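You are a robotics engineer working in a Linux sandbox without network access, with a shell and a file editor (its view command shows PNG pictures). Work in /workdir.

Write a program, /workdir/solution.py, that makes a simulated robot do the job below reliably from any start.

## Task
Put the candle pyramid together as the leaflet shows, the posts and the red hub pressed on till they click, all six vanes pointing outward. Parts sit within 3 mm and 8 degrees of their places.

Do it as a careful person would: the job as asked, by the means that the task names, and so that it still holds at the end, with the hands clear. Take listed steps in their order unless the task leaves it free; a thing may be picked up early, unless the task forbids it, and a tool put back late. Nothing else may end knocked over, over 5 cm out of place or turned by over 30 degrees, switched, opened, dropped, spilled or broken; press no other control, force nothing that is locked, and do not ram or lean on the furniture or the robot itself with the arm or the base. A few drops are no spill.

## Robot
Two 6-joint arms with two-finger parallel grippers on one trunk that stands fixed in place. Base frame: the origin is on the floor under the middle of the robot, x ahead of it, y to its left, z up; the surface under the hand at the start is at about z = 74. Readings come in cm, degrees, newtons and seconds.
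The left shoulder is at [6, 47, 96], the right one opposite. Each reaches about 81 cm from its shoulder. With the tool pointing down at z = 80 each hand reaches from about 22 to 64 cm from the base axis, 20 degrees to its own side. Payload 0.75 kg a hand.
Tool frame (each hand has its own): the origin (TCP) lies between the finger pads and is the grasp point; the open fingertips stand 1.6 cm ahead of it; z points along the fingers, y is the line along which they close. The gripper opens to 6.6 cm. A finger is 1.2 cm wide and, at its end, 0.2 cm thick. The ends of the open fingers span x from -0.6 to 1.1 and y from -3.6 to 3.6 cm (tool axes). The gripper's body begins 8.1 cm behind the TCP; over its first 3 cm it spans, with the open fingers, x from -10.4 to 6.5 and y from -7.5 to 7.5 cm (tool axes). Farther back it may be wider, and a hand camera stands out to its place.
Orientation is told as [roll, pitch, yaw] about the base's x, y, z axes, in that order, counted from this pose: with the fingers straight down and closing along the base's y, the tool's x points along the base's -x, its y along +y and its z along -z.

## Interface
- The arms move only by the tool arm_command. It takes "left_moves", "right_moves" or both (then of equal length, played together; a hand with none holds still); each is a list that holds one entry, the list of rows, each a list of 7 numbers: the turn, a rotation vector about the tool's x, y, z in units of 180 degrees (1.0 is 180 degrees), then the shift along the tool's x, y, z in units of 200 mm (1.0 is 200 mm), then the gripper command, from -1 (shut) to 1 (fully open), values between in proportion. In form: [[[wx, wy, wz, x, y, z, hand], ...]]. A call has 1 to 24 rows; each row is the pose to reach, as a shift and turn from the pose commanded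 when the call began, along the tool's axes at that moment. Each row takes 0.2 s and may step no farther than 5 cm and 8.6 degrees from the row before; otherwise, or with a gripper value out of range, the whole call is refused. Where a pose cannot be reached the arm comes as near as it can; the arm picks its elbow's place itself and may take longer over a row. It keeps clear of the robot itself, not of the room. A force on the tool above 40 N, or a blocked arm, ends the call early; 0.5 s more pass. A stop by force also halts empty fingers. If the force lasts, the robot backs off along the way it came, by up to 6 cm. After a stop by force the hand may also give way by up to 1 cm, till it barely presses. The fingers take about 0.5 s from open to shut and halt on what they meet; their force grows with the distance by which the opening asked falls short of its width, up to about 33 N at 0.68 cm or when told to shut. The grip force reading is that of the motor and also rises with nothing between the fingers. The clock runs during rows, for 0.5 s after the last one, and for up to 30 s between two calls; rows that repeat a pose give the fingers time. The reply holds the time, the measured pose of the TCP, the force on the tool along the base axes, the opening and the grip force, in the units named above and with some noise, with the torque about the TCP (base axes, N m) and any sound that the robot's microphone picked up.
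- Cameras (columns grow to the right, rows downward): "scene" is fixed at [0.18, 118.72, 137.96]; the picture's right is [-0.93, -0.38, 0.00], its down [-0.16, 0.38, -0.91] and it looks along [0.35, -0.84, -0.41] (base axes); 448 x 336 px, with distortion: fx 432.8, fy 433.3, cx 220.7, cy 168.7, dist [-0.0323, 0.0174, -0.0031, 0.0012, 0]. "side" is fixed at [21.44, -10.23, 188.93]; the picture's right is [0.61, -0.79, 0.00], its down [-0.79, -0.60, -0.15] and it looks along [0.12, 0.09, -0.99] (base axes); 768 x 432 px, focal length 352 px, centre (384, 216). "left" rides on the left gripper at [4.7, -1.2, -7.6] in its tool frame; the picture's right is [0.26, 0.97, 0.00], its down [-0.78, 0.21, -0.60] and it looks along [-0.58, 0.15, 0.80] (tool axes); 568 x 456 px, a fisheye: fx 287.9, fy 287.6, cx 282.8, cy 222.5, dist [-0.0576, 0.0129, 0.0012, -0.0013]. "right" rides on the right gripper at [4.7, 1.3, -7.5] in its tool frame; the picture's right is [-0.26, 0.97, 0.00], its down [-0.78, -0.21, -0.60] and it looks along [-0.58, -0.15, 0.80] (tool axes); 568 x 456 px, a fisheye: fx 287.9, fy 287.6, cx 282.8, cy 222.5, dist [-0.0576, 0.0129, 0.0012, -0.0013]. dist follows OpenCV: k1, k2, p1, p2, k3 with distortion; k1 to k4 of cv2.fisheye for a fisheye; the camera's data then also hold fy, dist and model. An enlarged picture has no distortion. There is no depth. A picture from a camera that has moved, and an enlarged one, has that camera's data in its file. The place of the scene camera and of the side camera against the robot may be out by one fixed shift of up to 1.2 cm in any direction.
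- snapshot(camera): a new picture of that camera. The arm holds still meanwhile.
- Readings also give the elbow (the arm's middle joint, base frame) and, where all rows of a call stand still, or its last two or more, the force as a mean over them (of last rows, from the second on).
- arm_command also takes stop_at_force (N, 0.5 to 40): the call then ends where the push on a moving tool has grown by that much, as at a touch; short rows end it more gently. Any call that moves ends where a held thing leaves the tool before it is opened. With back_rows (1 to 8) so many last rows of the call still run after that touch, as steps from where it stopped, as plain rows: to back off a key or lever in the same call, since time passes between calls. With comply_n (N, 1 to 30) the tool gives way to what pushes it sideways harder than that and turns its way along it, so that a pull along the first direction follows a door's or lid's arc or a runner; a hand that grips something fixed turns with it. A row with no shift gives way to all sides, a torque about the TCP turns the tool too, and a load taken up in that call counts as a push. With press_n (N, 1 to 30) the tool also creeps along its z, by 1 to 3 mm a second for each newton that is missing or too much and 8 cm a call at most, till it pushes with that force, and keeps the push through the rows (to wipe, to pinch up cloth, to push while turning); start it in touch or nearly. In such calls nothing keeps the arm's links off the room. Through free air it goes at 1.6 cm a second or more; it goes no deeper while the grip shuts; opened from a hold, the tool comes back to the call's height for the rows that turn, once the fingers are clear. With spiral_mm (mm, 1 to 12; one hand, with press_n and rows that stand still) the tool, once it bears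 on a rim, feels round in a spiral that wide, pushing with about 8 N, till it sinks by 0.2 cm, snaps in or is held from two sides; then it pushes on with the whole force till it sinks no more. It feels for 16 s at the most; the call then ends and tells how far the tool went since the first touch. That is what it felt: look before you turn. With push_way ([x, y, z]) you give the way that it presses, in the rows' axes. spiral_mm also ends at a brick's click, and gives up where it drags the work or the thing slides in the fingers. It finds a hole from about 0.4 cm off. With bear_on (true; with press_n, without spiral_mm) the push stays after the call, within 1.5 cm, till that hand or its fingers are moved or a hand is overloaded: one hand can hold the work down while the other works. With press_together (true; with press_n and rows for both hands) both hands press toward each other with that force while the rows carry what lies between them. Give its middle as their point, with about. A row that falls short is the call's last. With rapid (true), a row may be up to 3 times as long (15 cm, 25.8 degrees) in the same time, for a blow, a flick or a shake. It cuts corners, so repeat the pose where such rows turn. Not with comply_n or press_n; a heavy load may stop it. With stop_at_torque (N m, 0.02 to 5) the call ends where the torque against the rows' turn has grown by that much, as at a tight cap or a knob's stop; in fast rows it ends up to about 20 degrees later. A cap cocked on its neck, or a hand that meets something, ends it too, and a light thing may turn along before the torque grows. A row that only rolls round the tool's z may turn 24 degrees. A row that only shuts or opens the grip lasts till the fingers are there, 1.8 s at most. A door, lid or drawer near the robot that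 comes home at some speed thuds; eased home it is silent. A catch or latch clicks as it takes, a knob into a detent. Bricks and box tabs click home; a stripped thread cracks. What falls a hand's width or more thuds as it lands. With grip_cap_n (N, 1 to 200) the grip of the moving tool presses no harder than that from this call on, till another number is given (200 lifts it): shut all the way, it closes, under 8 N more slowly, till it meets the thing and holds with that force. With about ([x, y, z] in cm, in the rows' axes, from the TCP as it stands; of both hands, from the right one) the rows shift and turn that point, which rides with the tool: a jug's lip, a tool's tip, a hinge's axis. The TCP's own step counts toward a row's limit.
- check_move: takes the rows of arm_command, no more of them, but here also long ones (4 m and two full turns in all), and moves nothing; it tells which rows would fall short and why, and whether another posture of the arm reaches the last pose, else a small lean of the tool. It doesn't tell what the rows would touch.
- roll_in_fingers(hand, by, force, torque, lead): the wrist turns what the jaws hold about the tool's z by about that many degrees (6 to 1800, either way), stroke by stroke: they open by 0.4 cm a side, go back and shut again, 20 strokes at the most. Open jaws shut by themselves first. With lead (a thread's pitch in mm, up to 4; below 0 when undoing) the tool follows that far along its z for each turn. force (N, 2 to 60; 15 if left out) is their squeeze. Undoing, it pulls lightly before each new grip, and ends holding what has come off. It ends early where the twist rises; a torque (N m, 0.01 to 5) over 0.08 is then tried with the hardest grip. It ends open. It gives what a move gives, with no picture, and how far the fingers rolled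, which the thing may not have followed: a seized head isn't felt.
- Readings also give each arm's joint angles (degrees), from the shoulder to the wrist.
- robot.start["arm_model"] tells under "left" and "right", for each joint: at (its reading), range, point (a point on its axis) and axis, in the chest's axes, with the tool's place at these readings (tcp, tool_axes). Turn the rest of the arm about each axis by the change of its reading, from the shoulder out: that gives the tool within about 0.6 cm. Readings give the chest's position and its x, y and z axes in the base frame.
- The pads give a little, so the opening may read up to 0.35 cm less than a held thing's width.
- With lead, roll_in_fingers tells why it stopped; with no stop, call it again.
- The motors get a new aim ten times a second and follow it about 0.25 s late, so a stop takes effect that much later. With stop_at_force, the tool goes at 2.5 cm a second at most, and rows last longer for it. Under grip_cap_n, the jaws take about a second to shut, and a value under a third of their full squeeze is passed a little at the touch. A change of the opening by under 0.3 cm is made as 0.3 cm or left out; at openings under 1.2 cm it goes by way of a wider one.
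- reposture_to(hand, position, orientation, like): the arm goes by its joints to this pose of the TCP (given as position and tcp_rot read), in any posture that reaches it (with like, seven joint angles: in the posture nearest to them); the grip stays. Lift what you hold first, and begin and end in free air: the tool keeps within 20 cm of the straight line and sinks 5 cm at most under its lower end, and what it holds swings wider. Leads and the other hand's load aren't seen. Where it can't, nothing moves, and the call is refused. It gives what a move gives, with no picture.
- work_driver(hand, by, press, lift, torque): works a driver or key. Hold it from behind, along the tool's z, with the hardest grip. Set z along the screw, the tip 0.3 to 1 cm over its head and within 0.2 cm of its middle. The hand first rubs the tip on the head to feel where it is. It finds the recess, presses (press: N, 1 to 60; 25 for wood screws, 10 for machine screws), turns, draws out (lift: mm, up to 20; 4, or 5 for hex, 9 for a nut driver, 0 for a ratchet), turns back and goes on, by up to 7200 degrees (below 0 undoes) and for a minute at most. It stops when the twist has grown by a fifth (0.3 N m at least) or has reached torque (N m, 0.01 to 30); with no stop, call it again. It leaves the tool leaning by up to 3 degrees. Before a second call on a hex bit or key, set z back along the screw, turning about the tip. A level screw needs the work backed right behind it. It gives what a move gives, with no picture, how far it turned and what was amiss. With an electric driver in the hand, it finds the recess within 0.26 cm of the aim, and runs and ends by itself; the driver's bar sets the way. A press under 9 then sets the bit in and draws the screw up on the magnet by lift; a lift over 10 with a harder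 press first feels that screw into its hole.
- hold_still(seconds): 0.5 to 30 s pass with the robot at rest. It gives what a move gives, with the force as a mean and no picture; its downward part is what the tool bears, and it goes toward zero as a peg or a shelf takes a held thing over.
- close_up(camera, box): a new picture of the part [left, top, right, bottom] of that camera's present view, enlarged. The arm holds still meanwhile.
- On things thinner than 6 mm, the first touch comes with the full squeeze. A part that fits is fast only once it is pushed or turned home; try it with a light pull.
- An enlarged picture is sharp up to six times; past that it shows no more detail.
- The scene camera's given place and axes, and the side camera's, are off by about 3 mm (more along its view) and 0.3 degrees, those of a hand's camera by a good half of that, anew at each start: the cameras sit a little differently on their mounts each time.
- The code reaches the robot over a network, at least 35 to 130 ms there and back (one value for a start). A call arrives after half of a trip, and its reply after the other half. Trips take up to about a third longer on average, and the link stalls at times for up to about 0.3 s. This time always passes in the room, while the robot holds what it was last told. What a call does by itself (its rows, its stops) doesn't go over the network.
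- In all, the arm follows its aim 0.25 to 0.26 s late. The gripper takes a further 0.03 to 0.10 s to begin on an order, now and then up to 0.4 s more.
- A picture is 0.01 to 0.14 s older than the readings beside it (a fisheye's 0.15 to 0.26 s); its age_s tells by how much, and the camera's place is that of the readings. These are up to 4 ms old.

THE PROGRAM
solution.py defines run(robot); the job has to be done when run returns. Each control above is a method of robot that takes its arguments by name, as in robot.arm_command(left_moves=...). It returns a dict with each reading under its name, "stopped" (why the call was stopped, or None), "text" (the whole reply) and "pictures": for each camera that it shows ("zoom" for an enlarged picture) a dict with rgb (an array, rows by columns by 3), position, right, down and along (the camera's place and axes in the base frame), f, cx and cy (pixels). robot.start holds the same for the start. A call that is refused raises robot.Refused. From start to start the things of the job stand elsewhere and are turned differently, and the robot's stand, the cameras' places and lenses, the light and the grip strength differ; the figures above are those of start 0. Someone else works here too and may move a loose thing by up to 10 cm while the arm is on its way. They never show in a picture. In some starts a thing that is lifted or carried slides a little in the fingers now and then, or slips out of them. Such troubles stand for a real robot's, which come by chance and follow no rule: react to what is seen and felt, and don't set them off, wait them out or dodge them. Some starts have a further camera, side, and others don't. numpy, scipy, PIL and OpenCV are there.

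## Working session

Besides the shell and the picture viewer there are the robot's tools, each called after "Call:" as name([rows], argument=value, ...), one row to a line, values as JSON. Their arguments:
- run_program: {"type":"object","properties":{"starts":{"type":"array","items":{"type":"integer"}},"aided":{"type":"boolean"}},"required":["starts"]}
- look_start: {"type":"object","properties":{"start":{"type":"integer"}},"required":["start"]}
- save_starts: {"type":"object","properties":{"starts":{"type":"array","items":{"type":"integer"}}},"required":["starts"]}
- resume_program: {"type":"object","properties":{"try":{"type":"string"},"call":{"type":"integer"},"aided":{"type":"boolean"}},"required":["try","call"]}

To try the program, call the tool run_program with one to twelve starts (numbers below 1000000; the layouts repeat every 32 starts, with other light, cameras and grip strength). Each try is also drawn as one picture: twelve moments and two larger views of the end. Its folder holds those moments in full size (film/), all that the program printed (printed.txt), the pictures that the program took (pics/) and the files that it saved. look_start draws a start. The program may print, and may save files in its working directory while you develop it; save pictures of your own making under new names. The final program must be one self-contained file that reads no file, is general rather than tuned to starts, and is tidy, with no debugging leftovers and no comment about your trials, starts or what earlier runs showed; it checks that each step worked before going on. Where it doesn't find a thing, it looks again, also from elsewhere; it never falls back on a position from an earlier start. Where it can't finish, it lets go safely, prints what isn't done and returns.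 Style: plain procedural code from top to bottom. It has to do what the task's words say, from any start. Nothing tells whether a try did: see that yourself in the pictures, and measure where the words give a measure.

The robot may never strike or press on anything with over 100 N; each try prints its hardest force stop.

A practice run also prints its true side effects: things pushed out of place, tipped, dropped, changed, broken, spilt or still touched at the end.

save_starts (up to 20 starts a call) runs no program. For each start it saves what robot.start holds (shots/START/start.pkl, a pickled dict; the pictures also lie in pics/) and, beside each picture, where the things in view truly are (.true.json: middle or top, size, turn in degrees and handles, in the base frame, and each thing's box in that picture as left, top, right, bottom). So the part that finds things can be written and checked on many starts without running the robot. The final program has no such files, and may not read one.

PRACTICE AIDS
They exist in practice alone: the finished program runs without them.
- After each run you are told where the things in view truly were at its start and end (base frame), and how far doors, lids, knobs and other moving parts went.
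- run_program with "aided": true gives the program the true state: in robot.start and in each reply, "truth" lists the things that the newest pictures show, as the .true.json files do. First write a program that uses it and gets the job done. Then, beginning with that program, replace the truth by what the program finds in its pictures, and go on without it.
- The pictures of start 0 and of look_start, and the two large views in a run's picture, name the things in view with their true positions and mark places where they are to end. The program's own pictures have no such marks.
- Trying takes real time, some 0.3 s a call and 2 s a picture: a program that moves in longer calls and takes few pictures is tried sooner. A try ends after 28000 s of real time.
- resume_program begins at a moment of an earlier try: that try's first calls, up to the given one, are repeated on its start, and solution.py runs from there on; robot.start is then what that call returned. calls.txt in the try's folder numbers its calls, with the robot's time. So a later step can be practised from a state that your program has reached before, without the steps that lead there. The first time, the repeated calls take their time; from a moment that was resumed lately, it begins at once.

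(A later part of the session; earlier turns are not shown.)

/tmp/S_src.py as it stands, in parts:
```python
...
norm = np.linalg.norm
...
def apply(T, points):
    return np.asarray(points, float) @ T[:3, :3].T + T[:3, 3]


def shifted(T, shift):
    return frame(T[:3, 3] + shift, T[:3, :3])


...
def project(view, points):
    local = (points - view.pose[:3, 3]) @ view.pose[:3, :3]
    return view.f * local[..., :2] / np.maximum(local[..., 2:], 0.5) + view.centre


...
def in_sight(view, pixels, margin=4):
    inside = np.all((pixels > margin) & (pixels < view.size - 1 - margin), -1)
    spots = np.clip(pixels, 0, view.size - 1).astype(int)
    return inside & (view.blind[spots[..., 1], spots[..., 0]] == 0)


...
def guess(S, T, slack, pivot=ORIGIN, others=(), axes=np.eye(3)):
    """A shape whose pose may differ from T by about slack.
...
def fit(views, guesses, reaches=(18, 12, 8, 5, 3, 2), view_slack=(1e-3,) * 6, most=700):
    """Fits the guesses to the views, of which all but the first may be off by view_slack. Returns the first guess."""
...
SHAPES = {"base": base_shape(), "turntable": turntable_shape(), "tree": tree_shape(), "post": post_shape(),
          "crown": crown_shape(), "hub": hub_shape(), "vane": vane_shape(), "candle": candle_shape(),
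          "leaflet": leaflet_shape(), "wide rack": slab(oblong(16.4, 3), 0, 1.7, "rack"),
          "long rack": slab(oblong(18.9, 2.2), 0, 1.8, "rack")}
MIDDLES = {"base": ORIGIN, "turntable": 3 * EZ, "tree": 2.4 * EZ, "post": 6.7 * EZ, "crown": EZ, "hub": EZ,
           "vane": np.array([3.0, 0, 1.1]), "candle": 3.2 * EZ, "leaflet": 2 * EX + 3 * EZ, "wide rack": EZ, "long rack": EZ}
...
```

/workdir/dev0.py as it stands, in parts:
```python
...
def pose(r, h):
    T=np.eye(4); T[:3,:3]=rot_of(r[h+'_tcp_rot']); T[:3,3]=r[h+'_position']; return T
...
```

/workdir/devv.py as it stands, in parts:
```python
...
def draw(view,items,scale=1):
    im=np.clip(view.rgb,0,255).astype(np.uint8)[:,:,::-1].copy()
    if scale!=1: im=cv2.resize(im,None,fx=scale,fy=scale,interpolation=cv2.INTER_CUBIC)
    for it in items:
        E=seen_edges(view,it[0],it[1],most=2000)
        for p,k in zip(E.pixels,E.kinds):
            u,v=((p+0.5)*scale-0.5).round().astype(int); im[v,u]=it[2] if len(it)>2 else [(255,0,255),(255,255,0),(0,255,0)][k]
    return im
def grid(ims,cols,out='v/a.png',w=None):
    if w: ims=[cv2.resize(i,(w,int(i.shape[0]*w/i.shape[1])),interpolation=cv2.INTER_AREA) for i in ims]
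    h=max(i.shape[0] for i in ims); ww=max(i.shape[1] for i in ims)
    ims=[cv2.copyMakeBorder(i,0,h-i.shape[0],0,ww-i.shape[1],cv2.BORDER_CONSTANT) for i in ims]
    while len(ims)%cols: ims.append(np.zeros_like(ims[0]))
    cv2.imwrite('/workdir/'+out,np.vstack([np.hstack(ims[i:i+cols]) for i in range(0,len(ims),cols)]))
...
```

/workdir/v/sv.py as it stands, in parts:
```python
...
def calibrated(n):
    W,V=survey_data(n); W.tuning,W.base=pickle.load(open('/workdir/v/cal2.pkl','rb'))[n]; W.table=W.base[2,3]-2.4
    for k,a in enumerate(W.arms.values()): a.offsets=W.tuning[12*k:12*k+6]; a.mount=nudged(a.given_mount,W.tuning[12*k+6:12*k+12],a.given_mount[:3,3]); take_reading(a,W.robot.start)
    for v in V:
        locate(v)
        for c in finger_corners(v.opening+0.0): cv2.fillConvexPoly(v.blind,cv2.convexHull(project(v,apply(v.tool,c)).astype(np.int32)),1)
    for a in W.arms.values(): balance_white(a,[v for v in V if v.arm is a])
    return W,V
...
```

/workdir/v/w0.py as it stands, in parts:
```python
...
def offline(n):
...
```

```bash
cd /workdir && cat devv.py v/dev.py v/run13.py v/run14.py v/sv.py v/t4.py v/t3.py v/w0.py v/truth.py v/run12.py
```

```text
import sys; sys.path.insert(0,'/workdir')
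import build; S=build.load()
from S import *
import pickle,time
np.set_printoptions(precision=2,suppress=True,linewidth=170)
def campose(p):
    R=np.stack([p['right'],p['down'],p['along']],1); u,_,v=np.linalg.svd(R); return frame(p['position'],u@v)
def draw(view,items,scale=1):
    im=np.clip(view.rgb,0,255).astype(np.uint8)[:,:,::-1].copy()
    if scale!=1: im=cv2.resize(im,None,fx=scale,fy=scale,interpolation=cv2.INTER_CUBIC)
    for it in items:
        E=seen_edges(view,it[0],it[1],most=2000)
        for p,k in zip(E.pixels,E.kinds):
            u,v=((p+0.5)*scale-0.5).round().astype(int); im[v,u]=it[2] if len(it)>2 else [(255,0,255),(255,255,0),(0,255,0)][k]
    return im
def grid(ims,cols,out='v/a.png',w=None):
    if w: ims=[cv2.resize(i,(w,int(i.shape[0]*w/i.shape[1])),interpolation=cv2.INTER_AREA) for i in ims]
    h=max(i.shape[0] for i in ims); ww=max(i.shape[1] for i in ims)
    ims=[cv2.copyMakeBorder(i,0,h-i.shape[0],0,ww-i.shape[1],cv2.BORDER_CONSTANT) for i in ims]
    while len(ims)%cols: ims.append(np.zeros_like(ims[0]))
    cv2.imwrite('/workdir/'+out,np.vstack([np.hstack(ims[i:i+cols]) for i in range(0,len(ims),cols)]))
def refine_params(make,p,free,items,rounds=2,reach=4,slack=(20,20,20,5,5,5),sig=0.3):
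    """items: list of [views, T]; Gauss-Newton on shape parameters and poses together"""
    p=dict(p); p0=dict(p)
    for it in range(rounds):
        M=make(**p); Ms=[make(**{**p,k:p[k]+1e-4}) for k in free]
        H=np.diag([1/(sig*(30 if k.startswith('deg') else 1))**2 for k in free]); g=H@np.array([p0[k]-p[k] for k in free]); sc=[]
        for item in items:
            views,T=item[:2]; sl=item[2] if len(item)>2 else slack
            r=fit(views,[guess(M,T,sl)],reaches=(reach,reach,3)); item[1]=T=r.pose; sc.append(r.score)
            A=np.zeros((len(free)+6,)*2); b=np.zeros(len(free)+6)
            for view in views:
                E=seen_edges(view,M,T,most=3000)
                if len(E.points)<6: continue
                off,st=match_edges(view,E,reach); eye=apply(inv(T),view.pose[:3,3])
                J=pixel_jacobian(view,apply(T,E.points),E.normals,T[:3,3]); base=outline(M,eye); cols=[]
                for m in Ms:
                    o=outline(m,eye)
                    if len(o)!=len(base):
                        from scipy.spatial import cKDTree
                        d,i=cKDTree(o[:,:3]).query(E.points); P=np.where((d<2e-3)[:,None],o[i,:3],E.points)
                    else: P=o[E.index,:3]
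                    cols.append(((project(view,apply(T,P))-E.pixels)*E.normals).sum(1)/1e-4)
                J=np.hstack([np.array(cols).T,J]); w=st/(1+(off/(reach/2))**2)**2/4
                A+=J.T@(J*w[:,None]); b+=J.T@(w*off)
            n=len(free); A[n:,n:]+=np.diag(1/np.array(sl,float)**2); K=A[:n,n:]@inv(A[n:,n:])
            H+=A[:n,:n]-K@A[n:,:n]; g+=b[:n]-K@b[n:]
        d=np.linalg.solve(H,g)
        for k,x in zip(free,d): p[k]+=x
    sd=np.sqrt(np.diag(inv(H)))
    print('score %.2f min %.2f'%(np.mean(sc),min(sc)),' '.join('%s=%.3f(%.3f)'%(k,p[k],s) for k,s in zip(free,sd)))
    return p
def loadw(path):
    class U(pickle.Unpickler):
        def find_class(s,m,n): return Record if n=='Namespace' else super().find_class(m,n)
    return U(open(path,'rb')).load()[0]
np.set_printoptions(precision=2,suppress=True,linewidth=200)
import pickle as _pk, time as _tm, os as _os, re as _re
class Trace:
    def __init__(s,robot,n=0): s._r=robot; s.start=robot.start; s.Refused=robot.Refused; s.n=n; s.t=0; s.last=None
    def __getattr__(s,name):
        f=getattr(s._r,name)
        def g(**k):
            s.n+=1; r=f(**k); s.t=r.get('time_s',s.t); s.last=r
            extra=[l for l in r.get('text','').split('\n') if _re.search('click|thud|crack|sound|heard|slid|left the',l)]
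            if r.get('stopped') or extra: print('   [%d] %s STOP=%s %s'%(s.n,name,r.get('stopped'),extra))
            return r
        return g
DBG=Record(n=0,moves=[],robot=None)
def say(*a): print('[%d %.0fs]'%(DBG.robot.n,DBG.robot.t),*a,flush=True)
def snap(tag,view,items=()):
    im=np.clip(view.rgb,0,255).astype(np.uint8)[:,:,::-1].copy()
    for S,T in items:
        E=seen_edges(view,S,T,most=1500)
        for p in E.pixels.round().astype(int): im[p[1]:p[1]+2,p[0]:p[0]+1]=(255,60,255)
    DBG.n+=1; cv2.putText(im,'%d %s'%(DBG.n,tag),(4,20),0,0.65,(0,255,255),2); cv2.imwrite('d%03d_%s.jpg'%(DBG.n,tag.split()[0]),im,[1,85])
_follow=follow
def follow(arm,path,*a,**k):
    s=_follow(arm,path,*a,**k)
    if s: say('follow:',s,arm.q-path[-1])
    return s
_refit=refit
def refit(world,views,part,*a,**k):
    t=_tm.time(); old=pose_of(part); f=_refit(world,views,part,*a,**k); m=MIDDLES[part.kind]
    snap('%s %.2f n%d'%(part.kind,f.score,f.count),views[-1],[(SHAPES[part.kind],f.pose)])
    say('  d%d fit'%DBG.n,part.kind,views[-1].arm.side[0],'%.2f n%d'%(f.score,f.count),'turn',turn_of(f.pose@inv(old)).round(1),'shift',apply(f.pose,m)-apply(old,m),'%.1fs'%(_tm.time()-t))
    return f
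_go=go
def go(world,arm,goal,*a,**k):
    r=_go(world,arm,goal,*a,**k)
    if not r: say('go failed',arm.side,arm.q,goal)
    return r
def save(world,name):
    arms=list(world.arms.values()); keep=[(a.robot,a.reply) for a in arms]; r=world.robot
    for a in arms: a.robot=None; a.reply=None
    world.robot=None
    class P(_pk.Pickler):
        def reducer_override(s,o):
            if isinstance(o,Record): return (__import__('argparse').Namespace,(),o.__dict__)
            return NotImplemented
    with open(name+'.pkl','wb') as f: P(f).dump((world,r.n))
    for a,(x,y) in zip(arms,keep): a.robot,a.reply=x,y
    world.robot=r; say('saved',name)
def restore(robot,path):
    class U(_pk.Unpickler):
        def find_class(s,m,n): return Record if n=='Namespace' else super().find_class(m,n)
    world,n=U(open(path,'rb')).load(); robot=DBG.robot=world.robot=Trace(robot,n)
    for a in world.arms.values(): a.robot=robot; a.__dict__.setdefault('clicks',0); a.reply=robot.start; take_reading(a,robot.start); a.aim=None; a.rest=easiest_postures(a.shoulder, frame([28, 1.05 * a.shoulder[1], 107], DOWN))[0]
    for p in world.parts: p.__dict__.setdefault('spoiled',{}); p.__dict__.setdefault('lost',False)
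    return world
def logged(name,fmt):
    f=globals()[name]
    def g(*a,**k):
        t=_tm.time(); r=f(*a,**k); say(name,fmt(r,*a),'(%.0fs)'%(_tm.time()-t)); return r
    globals()[name]=g
def _w(w): return 'cost %.1f last %.1f %s'%(w.cost,w.last_cost,w.act)+(' %s tilt %d w%.1f at %s'%(w.arm.side,angle(w.stance.pose[:3,2],-EZ),w.grasp.width,w.part.pose[:2,3].round()) if w.act=='pick' else ' tilt %d'%angle(w.stance.pose[:3,2],-EZ) if w.act=='place' else '')
for _n in ('pick','hand_over','place'): logged(_n,lambda r,W,p,w:'%s %s %s open %s'%(p.kind,r,_w(w),[a.opening for a in W.arms.values()]))
logged('swing',lambda r,W,p,by:'%s %d %s'%(p.kind,by,r))

def quiet(name,report):
    f=globals()[name]
    def g(world,part,seat,*a,**k):
        global look,refit
        vs=[]; fs=[]; lk,rf=look,refit
        def look(*a,**k): vs.append(lk(*a,**k)); return vs[-1]
        def refit(*a,**k): fs.append(_refit(*a,**k)); return fs[-1]
        try: r=f(world,part,seat,*a,**k)
        finally: look,refit=lk,rf
        for v in vs: snap(name[4:],v,[(x.shape,x.pose) for x in fs]+([(SHAPES[part.kind],pose_of(part))] if len(fs)==1 else []))
        pair=None if r is None else report(part,r); t=tip_of(part.kind); sc=' '.join('%.2f/%d'%(x.score,x.count) for x in fs)
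        if pair: say('  d%d'%DBG.n,name[4:],part.kind,sc,(100*(apply(pair[0],t)-apply(pair[1],t))).round(),turn_of(pair[0]@inv(pair[1])).round(1))
        else: say('  d%d'%DBG.n,name[4:],'NOT SEEN',part.kind,sc)
        return r
    globals()[name]=g
quiet('see_seat',lambda p,r:(pose_of(p),r)); quiet('see_amiss',lambda p,r:r)
_push=push_down
def push_down(arm,start,point,force,aside=ORIGIN):
    r=_push(arm,start,point,force,aside); say('    push',force,(100*aside[:2]).round(),'read',(100*(arm.pose-links(arm.shoulder,start)[2])[:3,3]).round(),(arm.q-start).round(1),np.round(arm.reply.get(arm.side+'_mean force',arm.force),1)); return r
def run(robot):
    W=restore(robot,'/workdir/runs/027_start0/hub0.pkl')
    for kind in ('vane','candle'):
        while free_seats(W,kind):
            if not fit_part(W,kind): say('FAILED',kind); return
            save(W,'%s%d'%(kind,len(free_seats(W,kind))))
    for a in W.arms.values(): park(W,a)
def run(robot):
    B=[t for t in robot.start['truth'] if 'base' in t['name']][0]
    robot=DBG.robot=Trace(robot); W=new_world(robot); out=[]
    global look
    _look=look
    def look(arm,*a):
        v=_look(arm,*a); o=other_arm(W,arm); out.append(dict(n=robot.n,side=arm.side,joints=v.joints,read=v.read,opening=v.opening,f=v.f,centre=v.centre,other=o.q,base=a[0] is not None)); return v
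    ways=[]; base=frame([*B['centre'][:2],76.4]); rim=apply(base,[polar(11,a) for a in range(0,360,30)])
    for s,sg in (('left',1),('right',-1)):
        a=W.arms[s]; t=_tm.time()
        tour(W,a,TABLE_SPOTS,11,(30,44),ways); say('tour',s,_tm.time()-t)
        tour(W,a,apply(base,[ORIGIN]),5,(28,38),[],rim); say('base',s)
    _pk.dump(out,open('views.pkl','wb'))
from devv import *
from truth import truth
import glob,os
from PIL import Image
class Fake:
    def __init__(s,n): s.start=pickle.load(open(f'/workdir/shots/{n}/start.pkl','rb'))
def survey_data(n):
    d=sorted(glob.glob(f'/workdir/runs/*_start{n}/views.pkl'))[-1]; W=new_world(Fake(n)); views=[]
    for r,fn in zip(pickle.load(open(d,'rb')),sorted(glob.glob(os.path.dirname(d)+'/pics/*_zoom.png')),strict=True):
        rgb=np.array(Image.open(fn).convert('RGB'))
        v=view_of(dict(rgb=rgb,f=r['f'],cx=r['centre'][0],cy=r['centre'][1]),np.eye(4)); v.arm,v.joints,v.opening,v.read=W.arms[r['side']],r['joints'],r['opening'],r['read']; v.close=r['base']; locate(v); views.append(v)
    return W,views
def calibrated(n):
    W,V=survey_data(n); W.tuning,W.base=pickle.load(open('/workdir/v/cal2.pkl','rb'))[n]; W.table=W.base[2,3]-2.4
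    for k,a in enumerate(W.arms.values()): a.offsets=W.tuning[12*k:12*k+6]; a.mount=nudged(a.given_mount,W.tuning[12*k+6:12*k+12],a.given_mount[:3,3]); take_reading(a,W.robot.start)
    for v in V:
        locate(v)
        for c in finger_corners(v.opening+0.0): cv2.fillConvexPoly(v.blind,cv2.convexHull(project(v,apply(v.tool,c)).astype(np.int32)),1)
    for a in W.arms.values(): balance_white(a,[v for v in V if v.arm is a])
    return W,V
def mosaic(V,z,res=0.1,x0=20,x1=90,y0=-62,y1=52,far=60):
    X,Y=np.meshgrid(np.arange(x1,x0,-res),np.arange(y1,y0,-res),indexing='ij'); P=np.stack([X,Y,0*X+z],-1); ims=[]
    for v in V:
        px=project(v,P).astype(np.float32); ok=in_sight(v,px)&(norm(P-v.pose[:3,3],axis=-1)<far)
        im=cv2.remap(v.rgb,px,None,cv2.INTER_LINEAR); im[~ok]=np.nan; ims.append(im.astype(np.float16))
    import warnings; warnings.simplefilter('ignore')
    return np.nan_to_num(np.nanmedian(np.array(ims),0)).astype(np.uint8)[:,:,::-1].copy()
from sv import *
import w0
def show(W,V,res=0.12):
    m=mosaic(V,75.6,res)
    for p in W.parts:
        P=apply(pose_of(p),SHAPES[p.kind].edges[:,:3]); 
        for x,y,z in P:
            if 20<x<89.8 and -61.8<y<52: m[int((90-x)/res),int((52-y)/res)]=(255,0,255) if p.kind in STEPS else (255,255,0)
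    return m
if __name__=='__main__':
  ims=[]
  for n in map(int,sys.argv[1:]):
    W,V=calibrated(n); W.parts=[new_part('base',W.base)]; t=time.time(); F=paint_field(V,W.table); print(n,'field %.1f'%(time.time()-t)); O=w0.offline(n); sh=W.base[:3,3]-O.parts[0].pose[:3,3]
    for kind in LYING:
        t=time.time(); gs=find(W,V,F,W.table,kind,LYING[kind][0]); W.parts+=[new_part(kind,g.pose) for g in gs]; txt=''
        for g in gs:
            o=[p for p in O.parts if p.kind==kind and kind!='hub']; txt+=' %.2f'%g.score
            if o:
                p=min(o,key=lambda p:norm(apply(p.pose,MIDDLES[kind])+sh-apply(g.pose,MIDDLES[kind]))); txt+='(%.1f,%d)'%(norm(apply(p.pose,MIDDLES[kind])+sh-apply(g.pose,MIDDLES[kind])),angle(p.pose[:3,2],g.pose[:3,2]))
        print('  ',kind,'MISSING'*(len(gs)<LYING[kind][0]),txt,'%.1fs'%(time.time()-t))
    ims.append(show(W,V))
  grid(ims,2)
from w0 import *
print({k:len(g) for k,g in GRASPS.items()})
for n in map(int,sys.argv[1:]):
    W=offline(n); print('start',n,W.parts[0].pose[:2,3])
    for kind,step in STEPS.items():
        for part in [p for p in W.parts if p.kind==kind]:
            t=time.time(); seats=free_seats(W,kind)
            if not seats: break
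            if kind=='post': seats=[max(seats,key=lambda s:(W.parts[0].pose@s)[0,3])]
            if kind in('tree','vane'): seats=step.seats
            s=new_search(W,part,seats); w=way_up(s,part); txt=''
            if w.cost<np.inf:
                arm,g=w.arm,w.grasp; txt='%s pick tilt %d'%(arm.side,angle(w.stance.pose[:3,2],-EZ))+' w%.1f'%g.width
                for p in (2,1,0):
                    o=way_on(s,arm,g,p)
                    if o.act=='place': txt+=' place tilt %d cost %.1f'%(angle(o.stance.pose[:3,2],-EZ),o.cost); break
                    txt+=' pass(%.1f w%.1f z%d)'%(o.meeting.cost,o.grasp.width,links(arm.shoulder,o.meeting.giving)[2][2,3]); arm,g=other_arm(W,arm),o.grasp
            print('  ',kind,part.pose[:2,3].round(),'%.1f'%w.cost,txt,'%.1fs'%(time.time()-t))
            part.seat=free_seats(W,kind)[0] if kind!='post' else seats[0]; part.parent=first_of(W,step.parent)
# offline worlds from the truth, for testing the planner
from devv import *
from truth import truth
class Fake:
    def __init__(s,n): s.start=pickle.load(open(f'/workdir/shots/{n}/start.pkl','rb'))
def part_at(kind,T): return Record(kind=kind,pose=T,parent=None,holder=None,spoiled={})
def offline(n):
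    robot=Fake(n); W=Record(robot=robot,arms={s:new_arm(robot,s) for s in ('left','right')},table=74.0,chance=np.random.default_rng(0),parts=[])
    T=truth(n); b=[t for t in T if 'base' in t['name']][0]; bx,by=b['centre'][:2]
    W.fixtures=cloud_of([np.array([[bx+17,by-18,74],[bx+17,by+22,74],[bx+33,by-18,74],[bx+33,by+22,74],[bx+33,by-18,98],[bx+33,by+22,98.]])],1.2)
    W.parts=[part_at('base',frame([bx,by,76.4],turn(b['yaw']*EZ)))]
    for t in T:
        k=[k for k in SHAPES if k in t['name']][0]; c=np.array(t['centre'],float); R=turn(t['yaw']*EZ)
        if k=='base': continue
        if k=='vane': R=R@turn(-t['tilt']*EX); P=frame(c-R@[3.9,0,0.6],R)
        else:
            R=R@turn(t['tilt']*EX); S_=SOLIDS[k]; P=frame(c-R@((S_.low+S_.high)/2),R)
        P[2,3]+=max(0,74-apply(P,SOLIDS[k].corners)[:,2].min())-0.35*(k=='candle')
        W.parts.append(part_at(k,P))
    p=first_of(W,'post')
    if p: W.parts+=[part_at('post',shifted(p.pose,-5.5*k*EY)) for k in (1,2)]
    W.parts.append(part_at('hub',frame([29,-15,74])))
    return W
import json,glob,numpy as np
def truth(n):
    out={}
    for f in glob.glob(f'shots/{n}/pics/*.true.json'):
        d=json.load(open(f))
        for t in (d if isinstance(d,list) else d['things']): out[(t['name'],tuple(t['centre']))]=t
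    return list(out.values())
if __name__=='__main__':
  for n in range(16):
    T=truth(n); d=lambda t:min(np.hypot(t['centre'][0]-6,t['centre'][1]-s) for s in (47,-47))
    b=[t for t in T if 'base' in t['name']][0]
    print(n,'base',b['centre'][:2],b['yaw'],'|',' '.join('%s(%d,%d)d%d t%d'%(t['name'].split()[-1][:2],*t['centre'][:2],d(t),t['tilt']) for t in T if (d(t)>62 or t['tilt'] not in (0,76) and not 70<t['tilt']<82) and 'base' not in t['name']), '|',{k:sum(k in t['name'] for t in T) for k in ('vane','tree','candle','post','hub')}.values().__repr__()[12:-1])
def run(robot):
    global VIEW_TURNS
    W=restore(robot,'/workdir/runs/023_start0/c6.pkl'); L,R=W.arms.values(); hub=first_of(W,'hub'); part=L.load; seat=W.seat
    z=(VIEW_TURNS@SIGHT)[:,2]; VIEW_TURNS=VIEW_TURNS[(z<-0.3)&(z>-0.65)]
    pts=np.vstack([corners_of(hub),apply(pose_of(hub)@seat,[[0,0,0],[0,0,2],[0,0,4]])])
    go(W,R,viewpoint(W,R,pts,(15,18),[],[hub]),6.6)
    tip=np.array([0,0,-1.2]); goal=pose_of(hub)@seat
    tool=lambda h: goal@frame(h*EZ)@inv(part.grip)
    err=lambda: goal[:3,:3].T@(apply(pose_of(part),tip)-goal[:3,3])
    def step(h,free=True,off=ORIGIN):
        steer(L,apply(pose_of(part),tip),goal[:3,:3]@(h*EZ+off-err()),free); return '(%2.0f %2.0f|%3.0f)'%tuple(100*err())
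    def measure(tag,use=True,widest=0):
        nonlocal goal
        pts=np.vstack([corners_of(hub),apply(pose_of(part),[[0,0,2],[4,0,1]])]); u=look(R,pts,15); v=look(L,pts,25)
        h=_refit(W,[u],hub,(1,1,8,.5,.5,.4),1,widest); D=turn_of(inv(pose_of(hub))@h.pose)
        first_of(W,'turntable').seat=first_of(W,'turntable').seat@spin(D[2]*EZ); u.pose=pose_of(hub)@inv(h.pose)@u.pose
        gs=[guess_for(W,[v,u],hub,(1,1,2,.4,.4,.4)),guess_for(W,[v,u],part,HOLD_SLACK)]; fit([v,u],gs,view_slack=(1,1,1,.3,.3,.3)); f,k=gs
        F=inv(f.pose@seat)@k.pose; G=inv(L.pose)@k.pose@inv(part.grip)
        for x in (v,u): snap(tag,x,[(SHAPES['hub'],f.pose),(SHAPES['vane'],k.pose)])
        say(tag,'d%d'%DBG.n,'read',(100*err()).round(),'seen %.2f %.2f'%(f.score,k.score),(100*apply(F,tip)).round(),turn_of(F).round(1),'hub',D.round(1),'grip',turn_of(G).round(1))
        if use: goal=f.pose@seat; part.grip=inv(L.pose)@k.pose
    glide(L,tool(2.2),0.8); measure('hover',True,20)
    for n in range(9):
        glide(L,tool(1.9),0.6)
        measure('hover',True,10)
        out=[step(0.45),step(0.25)]
        for i in range(4):
            if norm(err()[:2])<0.05 and err()[2]<0.3: break
            out.append(step(0.15))
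        out+=[step(-0.15,False),step(-0.5,False)]; say(*out)
        measure('in',False)
```

```bash
cd /workdir && time ./py v/t4.py 0 1 2 3 2>&1 | tail -50
```

```text
0 field 3.2
   leaflet   0.81 0.3s
   wide rack   0.65 0.54 0.51 0.9s
   long rack   0.65 0.47 0.9s
   turntable   0.65(0.2,0) 0.7s
   tree   0.64(0.3,0) 0.59(0.2,0) 0.58(0.4,0) 1.5s
   post MISSING  0.58(0.4,0) 0.36(1.8,1) 5.7s
   crown   0.81(0.4,0) 1.1s
   hub   0.64 0.5s
   vane   0.82(0.4,1) 0.81(0.3,2) 0.80(0.1,3) 0.79(0.4,2) 0.75(0.3,2) 0.72(0.2,1) 5.8s
   candle   0.80(0.6,0) 0.66(1.2,1) 0.60(11.0,89) 1.1s
1 field 3.4
   leaflet   0.93 0.3s
   wide rack   0.61 0.50 0.46 0.9s
   long rack   0.59 0.45 1.5s
   turntable   0.63(3.6,38) 0.6s
   tree   0.66(0.3,0) 0.66(0.3,0) 0.66(0.3,0) 1.3s
   post MISSING  5.6s
   crown   0.81(0.4,0) 0.8s
   hub   0.73 0.6s
   vane   0.85(0.1,3) 0.83(0.1,1) 0.80(0.1,3) 0.77(0.4,1) 0.74(0.5,2) 0.72(0.5,2) 10.3s
   candle   0.81(0.5,0) 0.80(0.5,0) 0.61(1.9,0) 1.2s
2 field 1.8
   leaflet   0.96 0.3s
   wide rack   0.65 0.58 0.55 0.9s
   long rack   0.79 0.45 0.6s
   turntable   0.65(0.2,0) 0.6s
   tree   0.66(0.3,0) 0.65(0.2,0) 0.64(0.3,0) 1.3s
   post   0.46(0.4,1) 0.45(1.4,1) 0.42(94.0,88) 3.6s
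   crown   0.79(0.2,0) 0.9s
   hub   0.74 0.7s
   vane   0.85(1.3,65) 0.82(0.4,1) 0.81(0.1,2) 0.80(0.4,1) 0.71(0.5,2) 0.67(0.2,2) 5.6s
   candle   0.89(0.6,0) 0.87(0.6,0) 0.71(11.0,92) 0.6s
3 field 2.0
   leaflet   0.90 0.4s
   wide rack   0.61 0.59 0.49 1.2s
   long rack   0.75 0.64 1.4s
   turntable   0.54(0.1,1) 0.8s
   tree   0.69(0.1,0) 0.66(0.0,0) 0.55(0.1,0) 1.3s
   post   0.37(83.3,76) 0.37(0.2,3) 0.36(1.3,2) 6.1s
   crown   0.79(0.2,0) 0.7s
   hub   0.75 0.6s
   vane   0.80(0.4,1) 0.80(0.1,2) 0.79(0.7,1) 0.79(0.1,2) 0.73(0.4,1) 0.69(1.0,2) 6.3s
   candle   0.88(0.4,0) 0.87(0.5,0) 0.85(0.5,1) 0.8s
real	1m49.194s
user	1m46.324s
sys	0m4.826s
```

View /workdir/v/a.png

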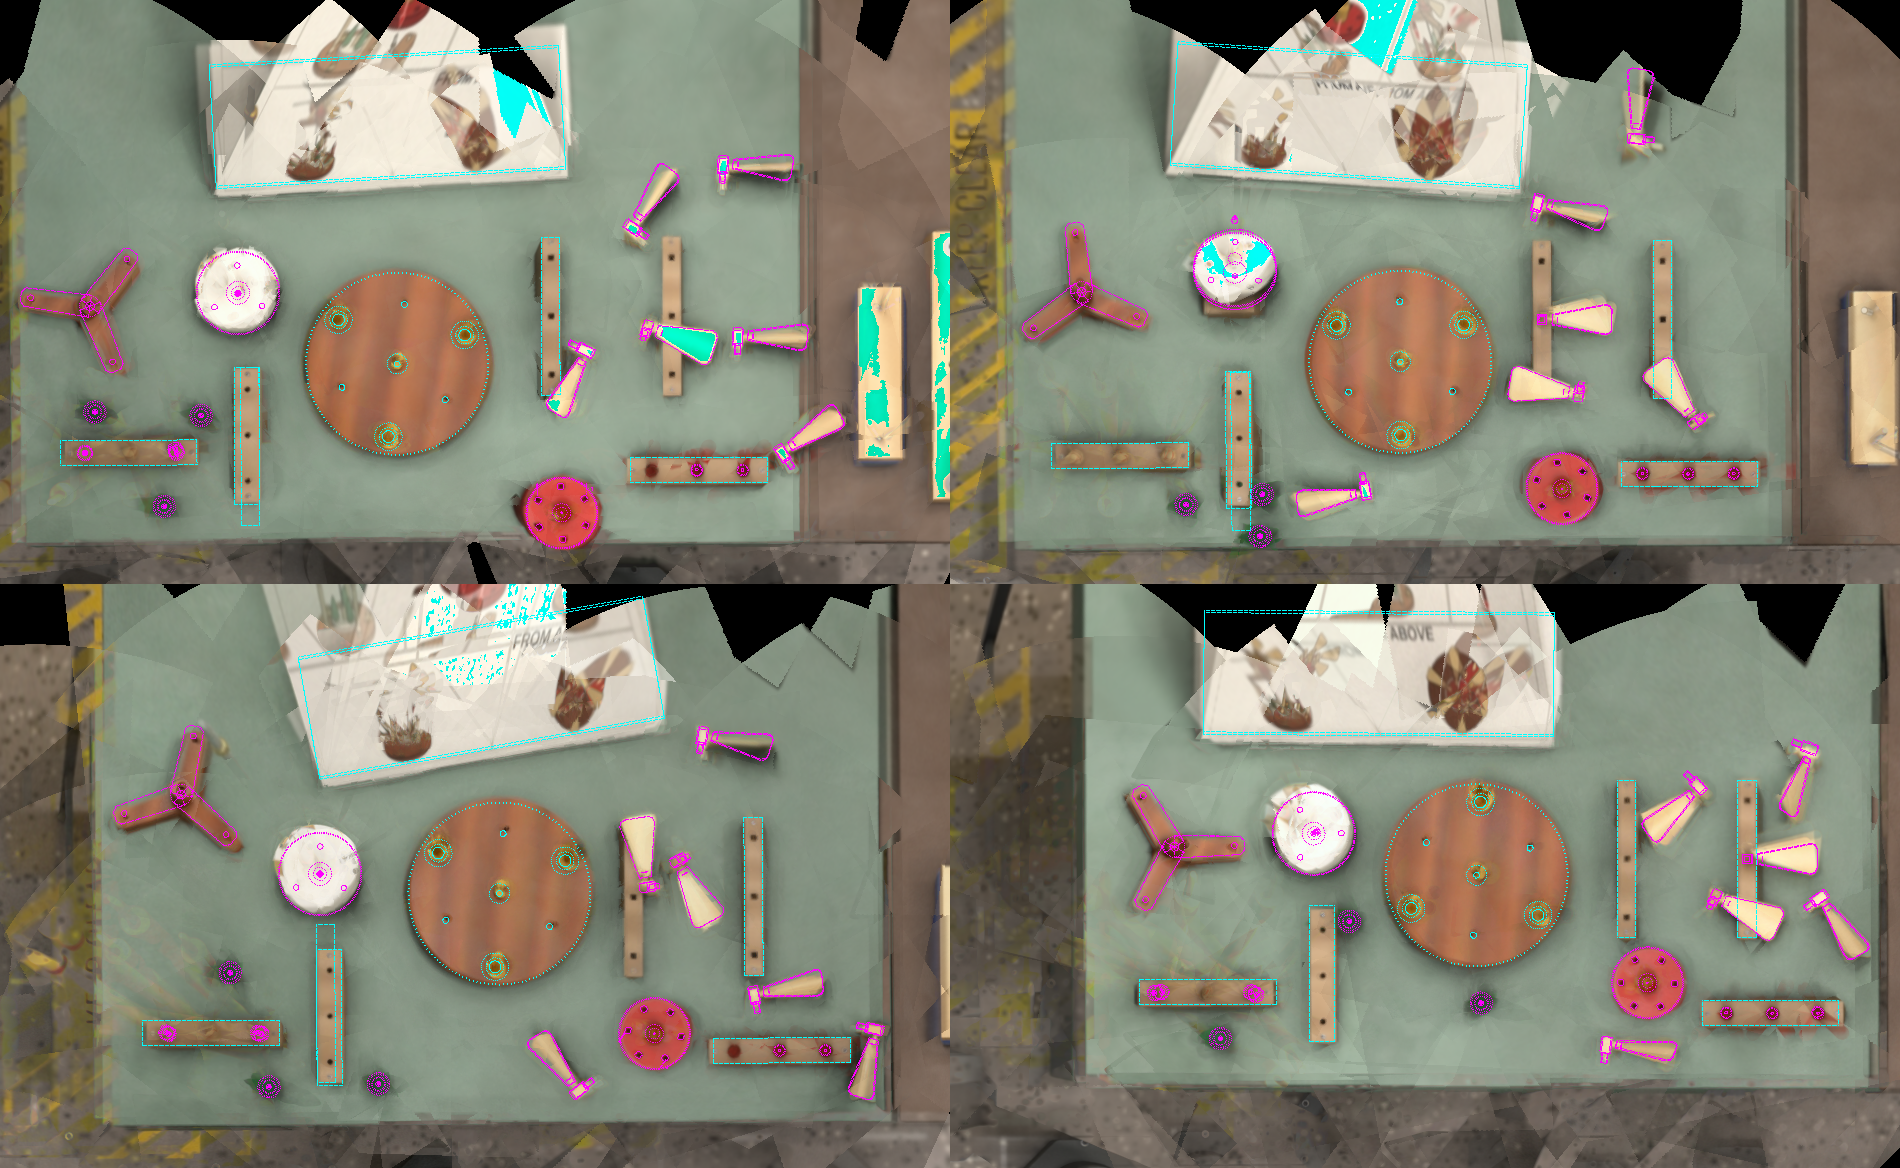

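```bash
cd /workdir && cat > v/t5.py <<'E'
from sv import *
import w0
n=int(sys.argv[1]); kind=sys.argv[2]
W,V=calibrated(n); O=w0.offline(n); sh=W.base[:3,3]-O.parts[0].pose[:3,3]; ims=[]
for p in [p for p in O.parts if p.kind==kind][:2]:
    T=shifted(p.pose,sh); spot=apply(T,MIDDLES[kind])
    seeing=sorted([v for v in V if in_sight(v,project(v,spot))],key=lambda v:norm(v.pose[:3,3]-spot))[:8]
    g=fit(seeing,[guess(SHAPES[kind],T,(10,10,10,.7,.7,.7),MIDDLES[kind])],(12,8,5,3,2),most=250)
    print(len(seeing),g.score,g.pose[:3,3],T[:3,3],W.table)
    for v in seeing[:6]:
        c=project(v,spot).astype(int); im=draw(v,[(SHAPES[kind],g.pose)],2)
        im=cv2.copyMakeBorder(im,200,200,200,200,0)[2*c[1]:2*c[1]+400,2*c[0]+50:2*c[0]+350]; ims.append(im)
grid(ims,6)
E
./py v/t5.py 1 post
```

```text
8 0.5215159945965773 [35.35 36.91 75.62] [35.58 36.97 75.63] 73.95304156610892
8 0.443173514103527 [35.28 31.33 75.64] [35.58 31.47 75.63] 73.95304156610892
```

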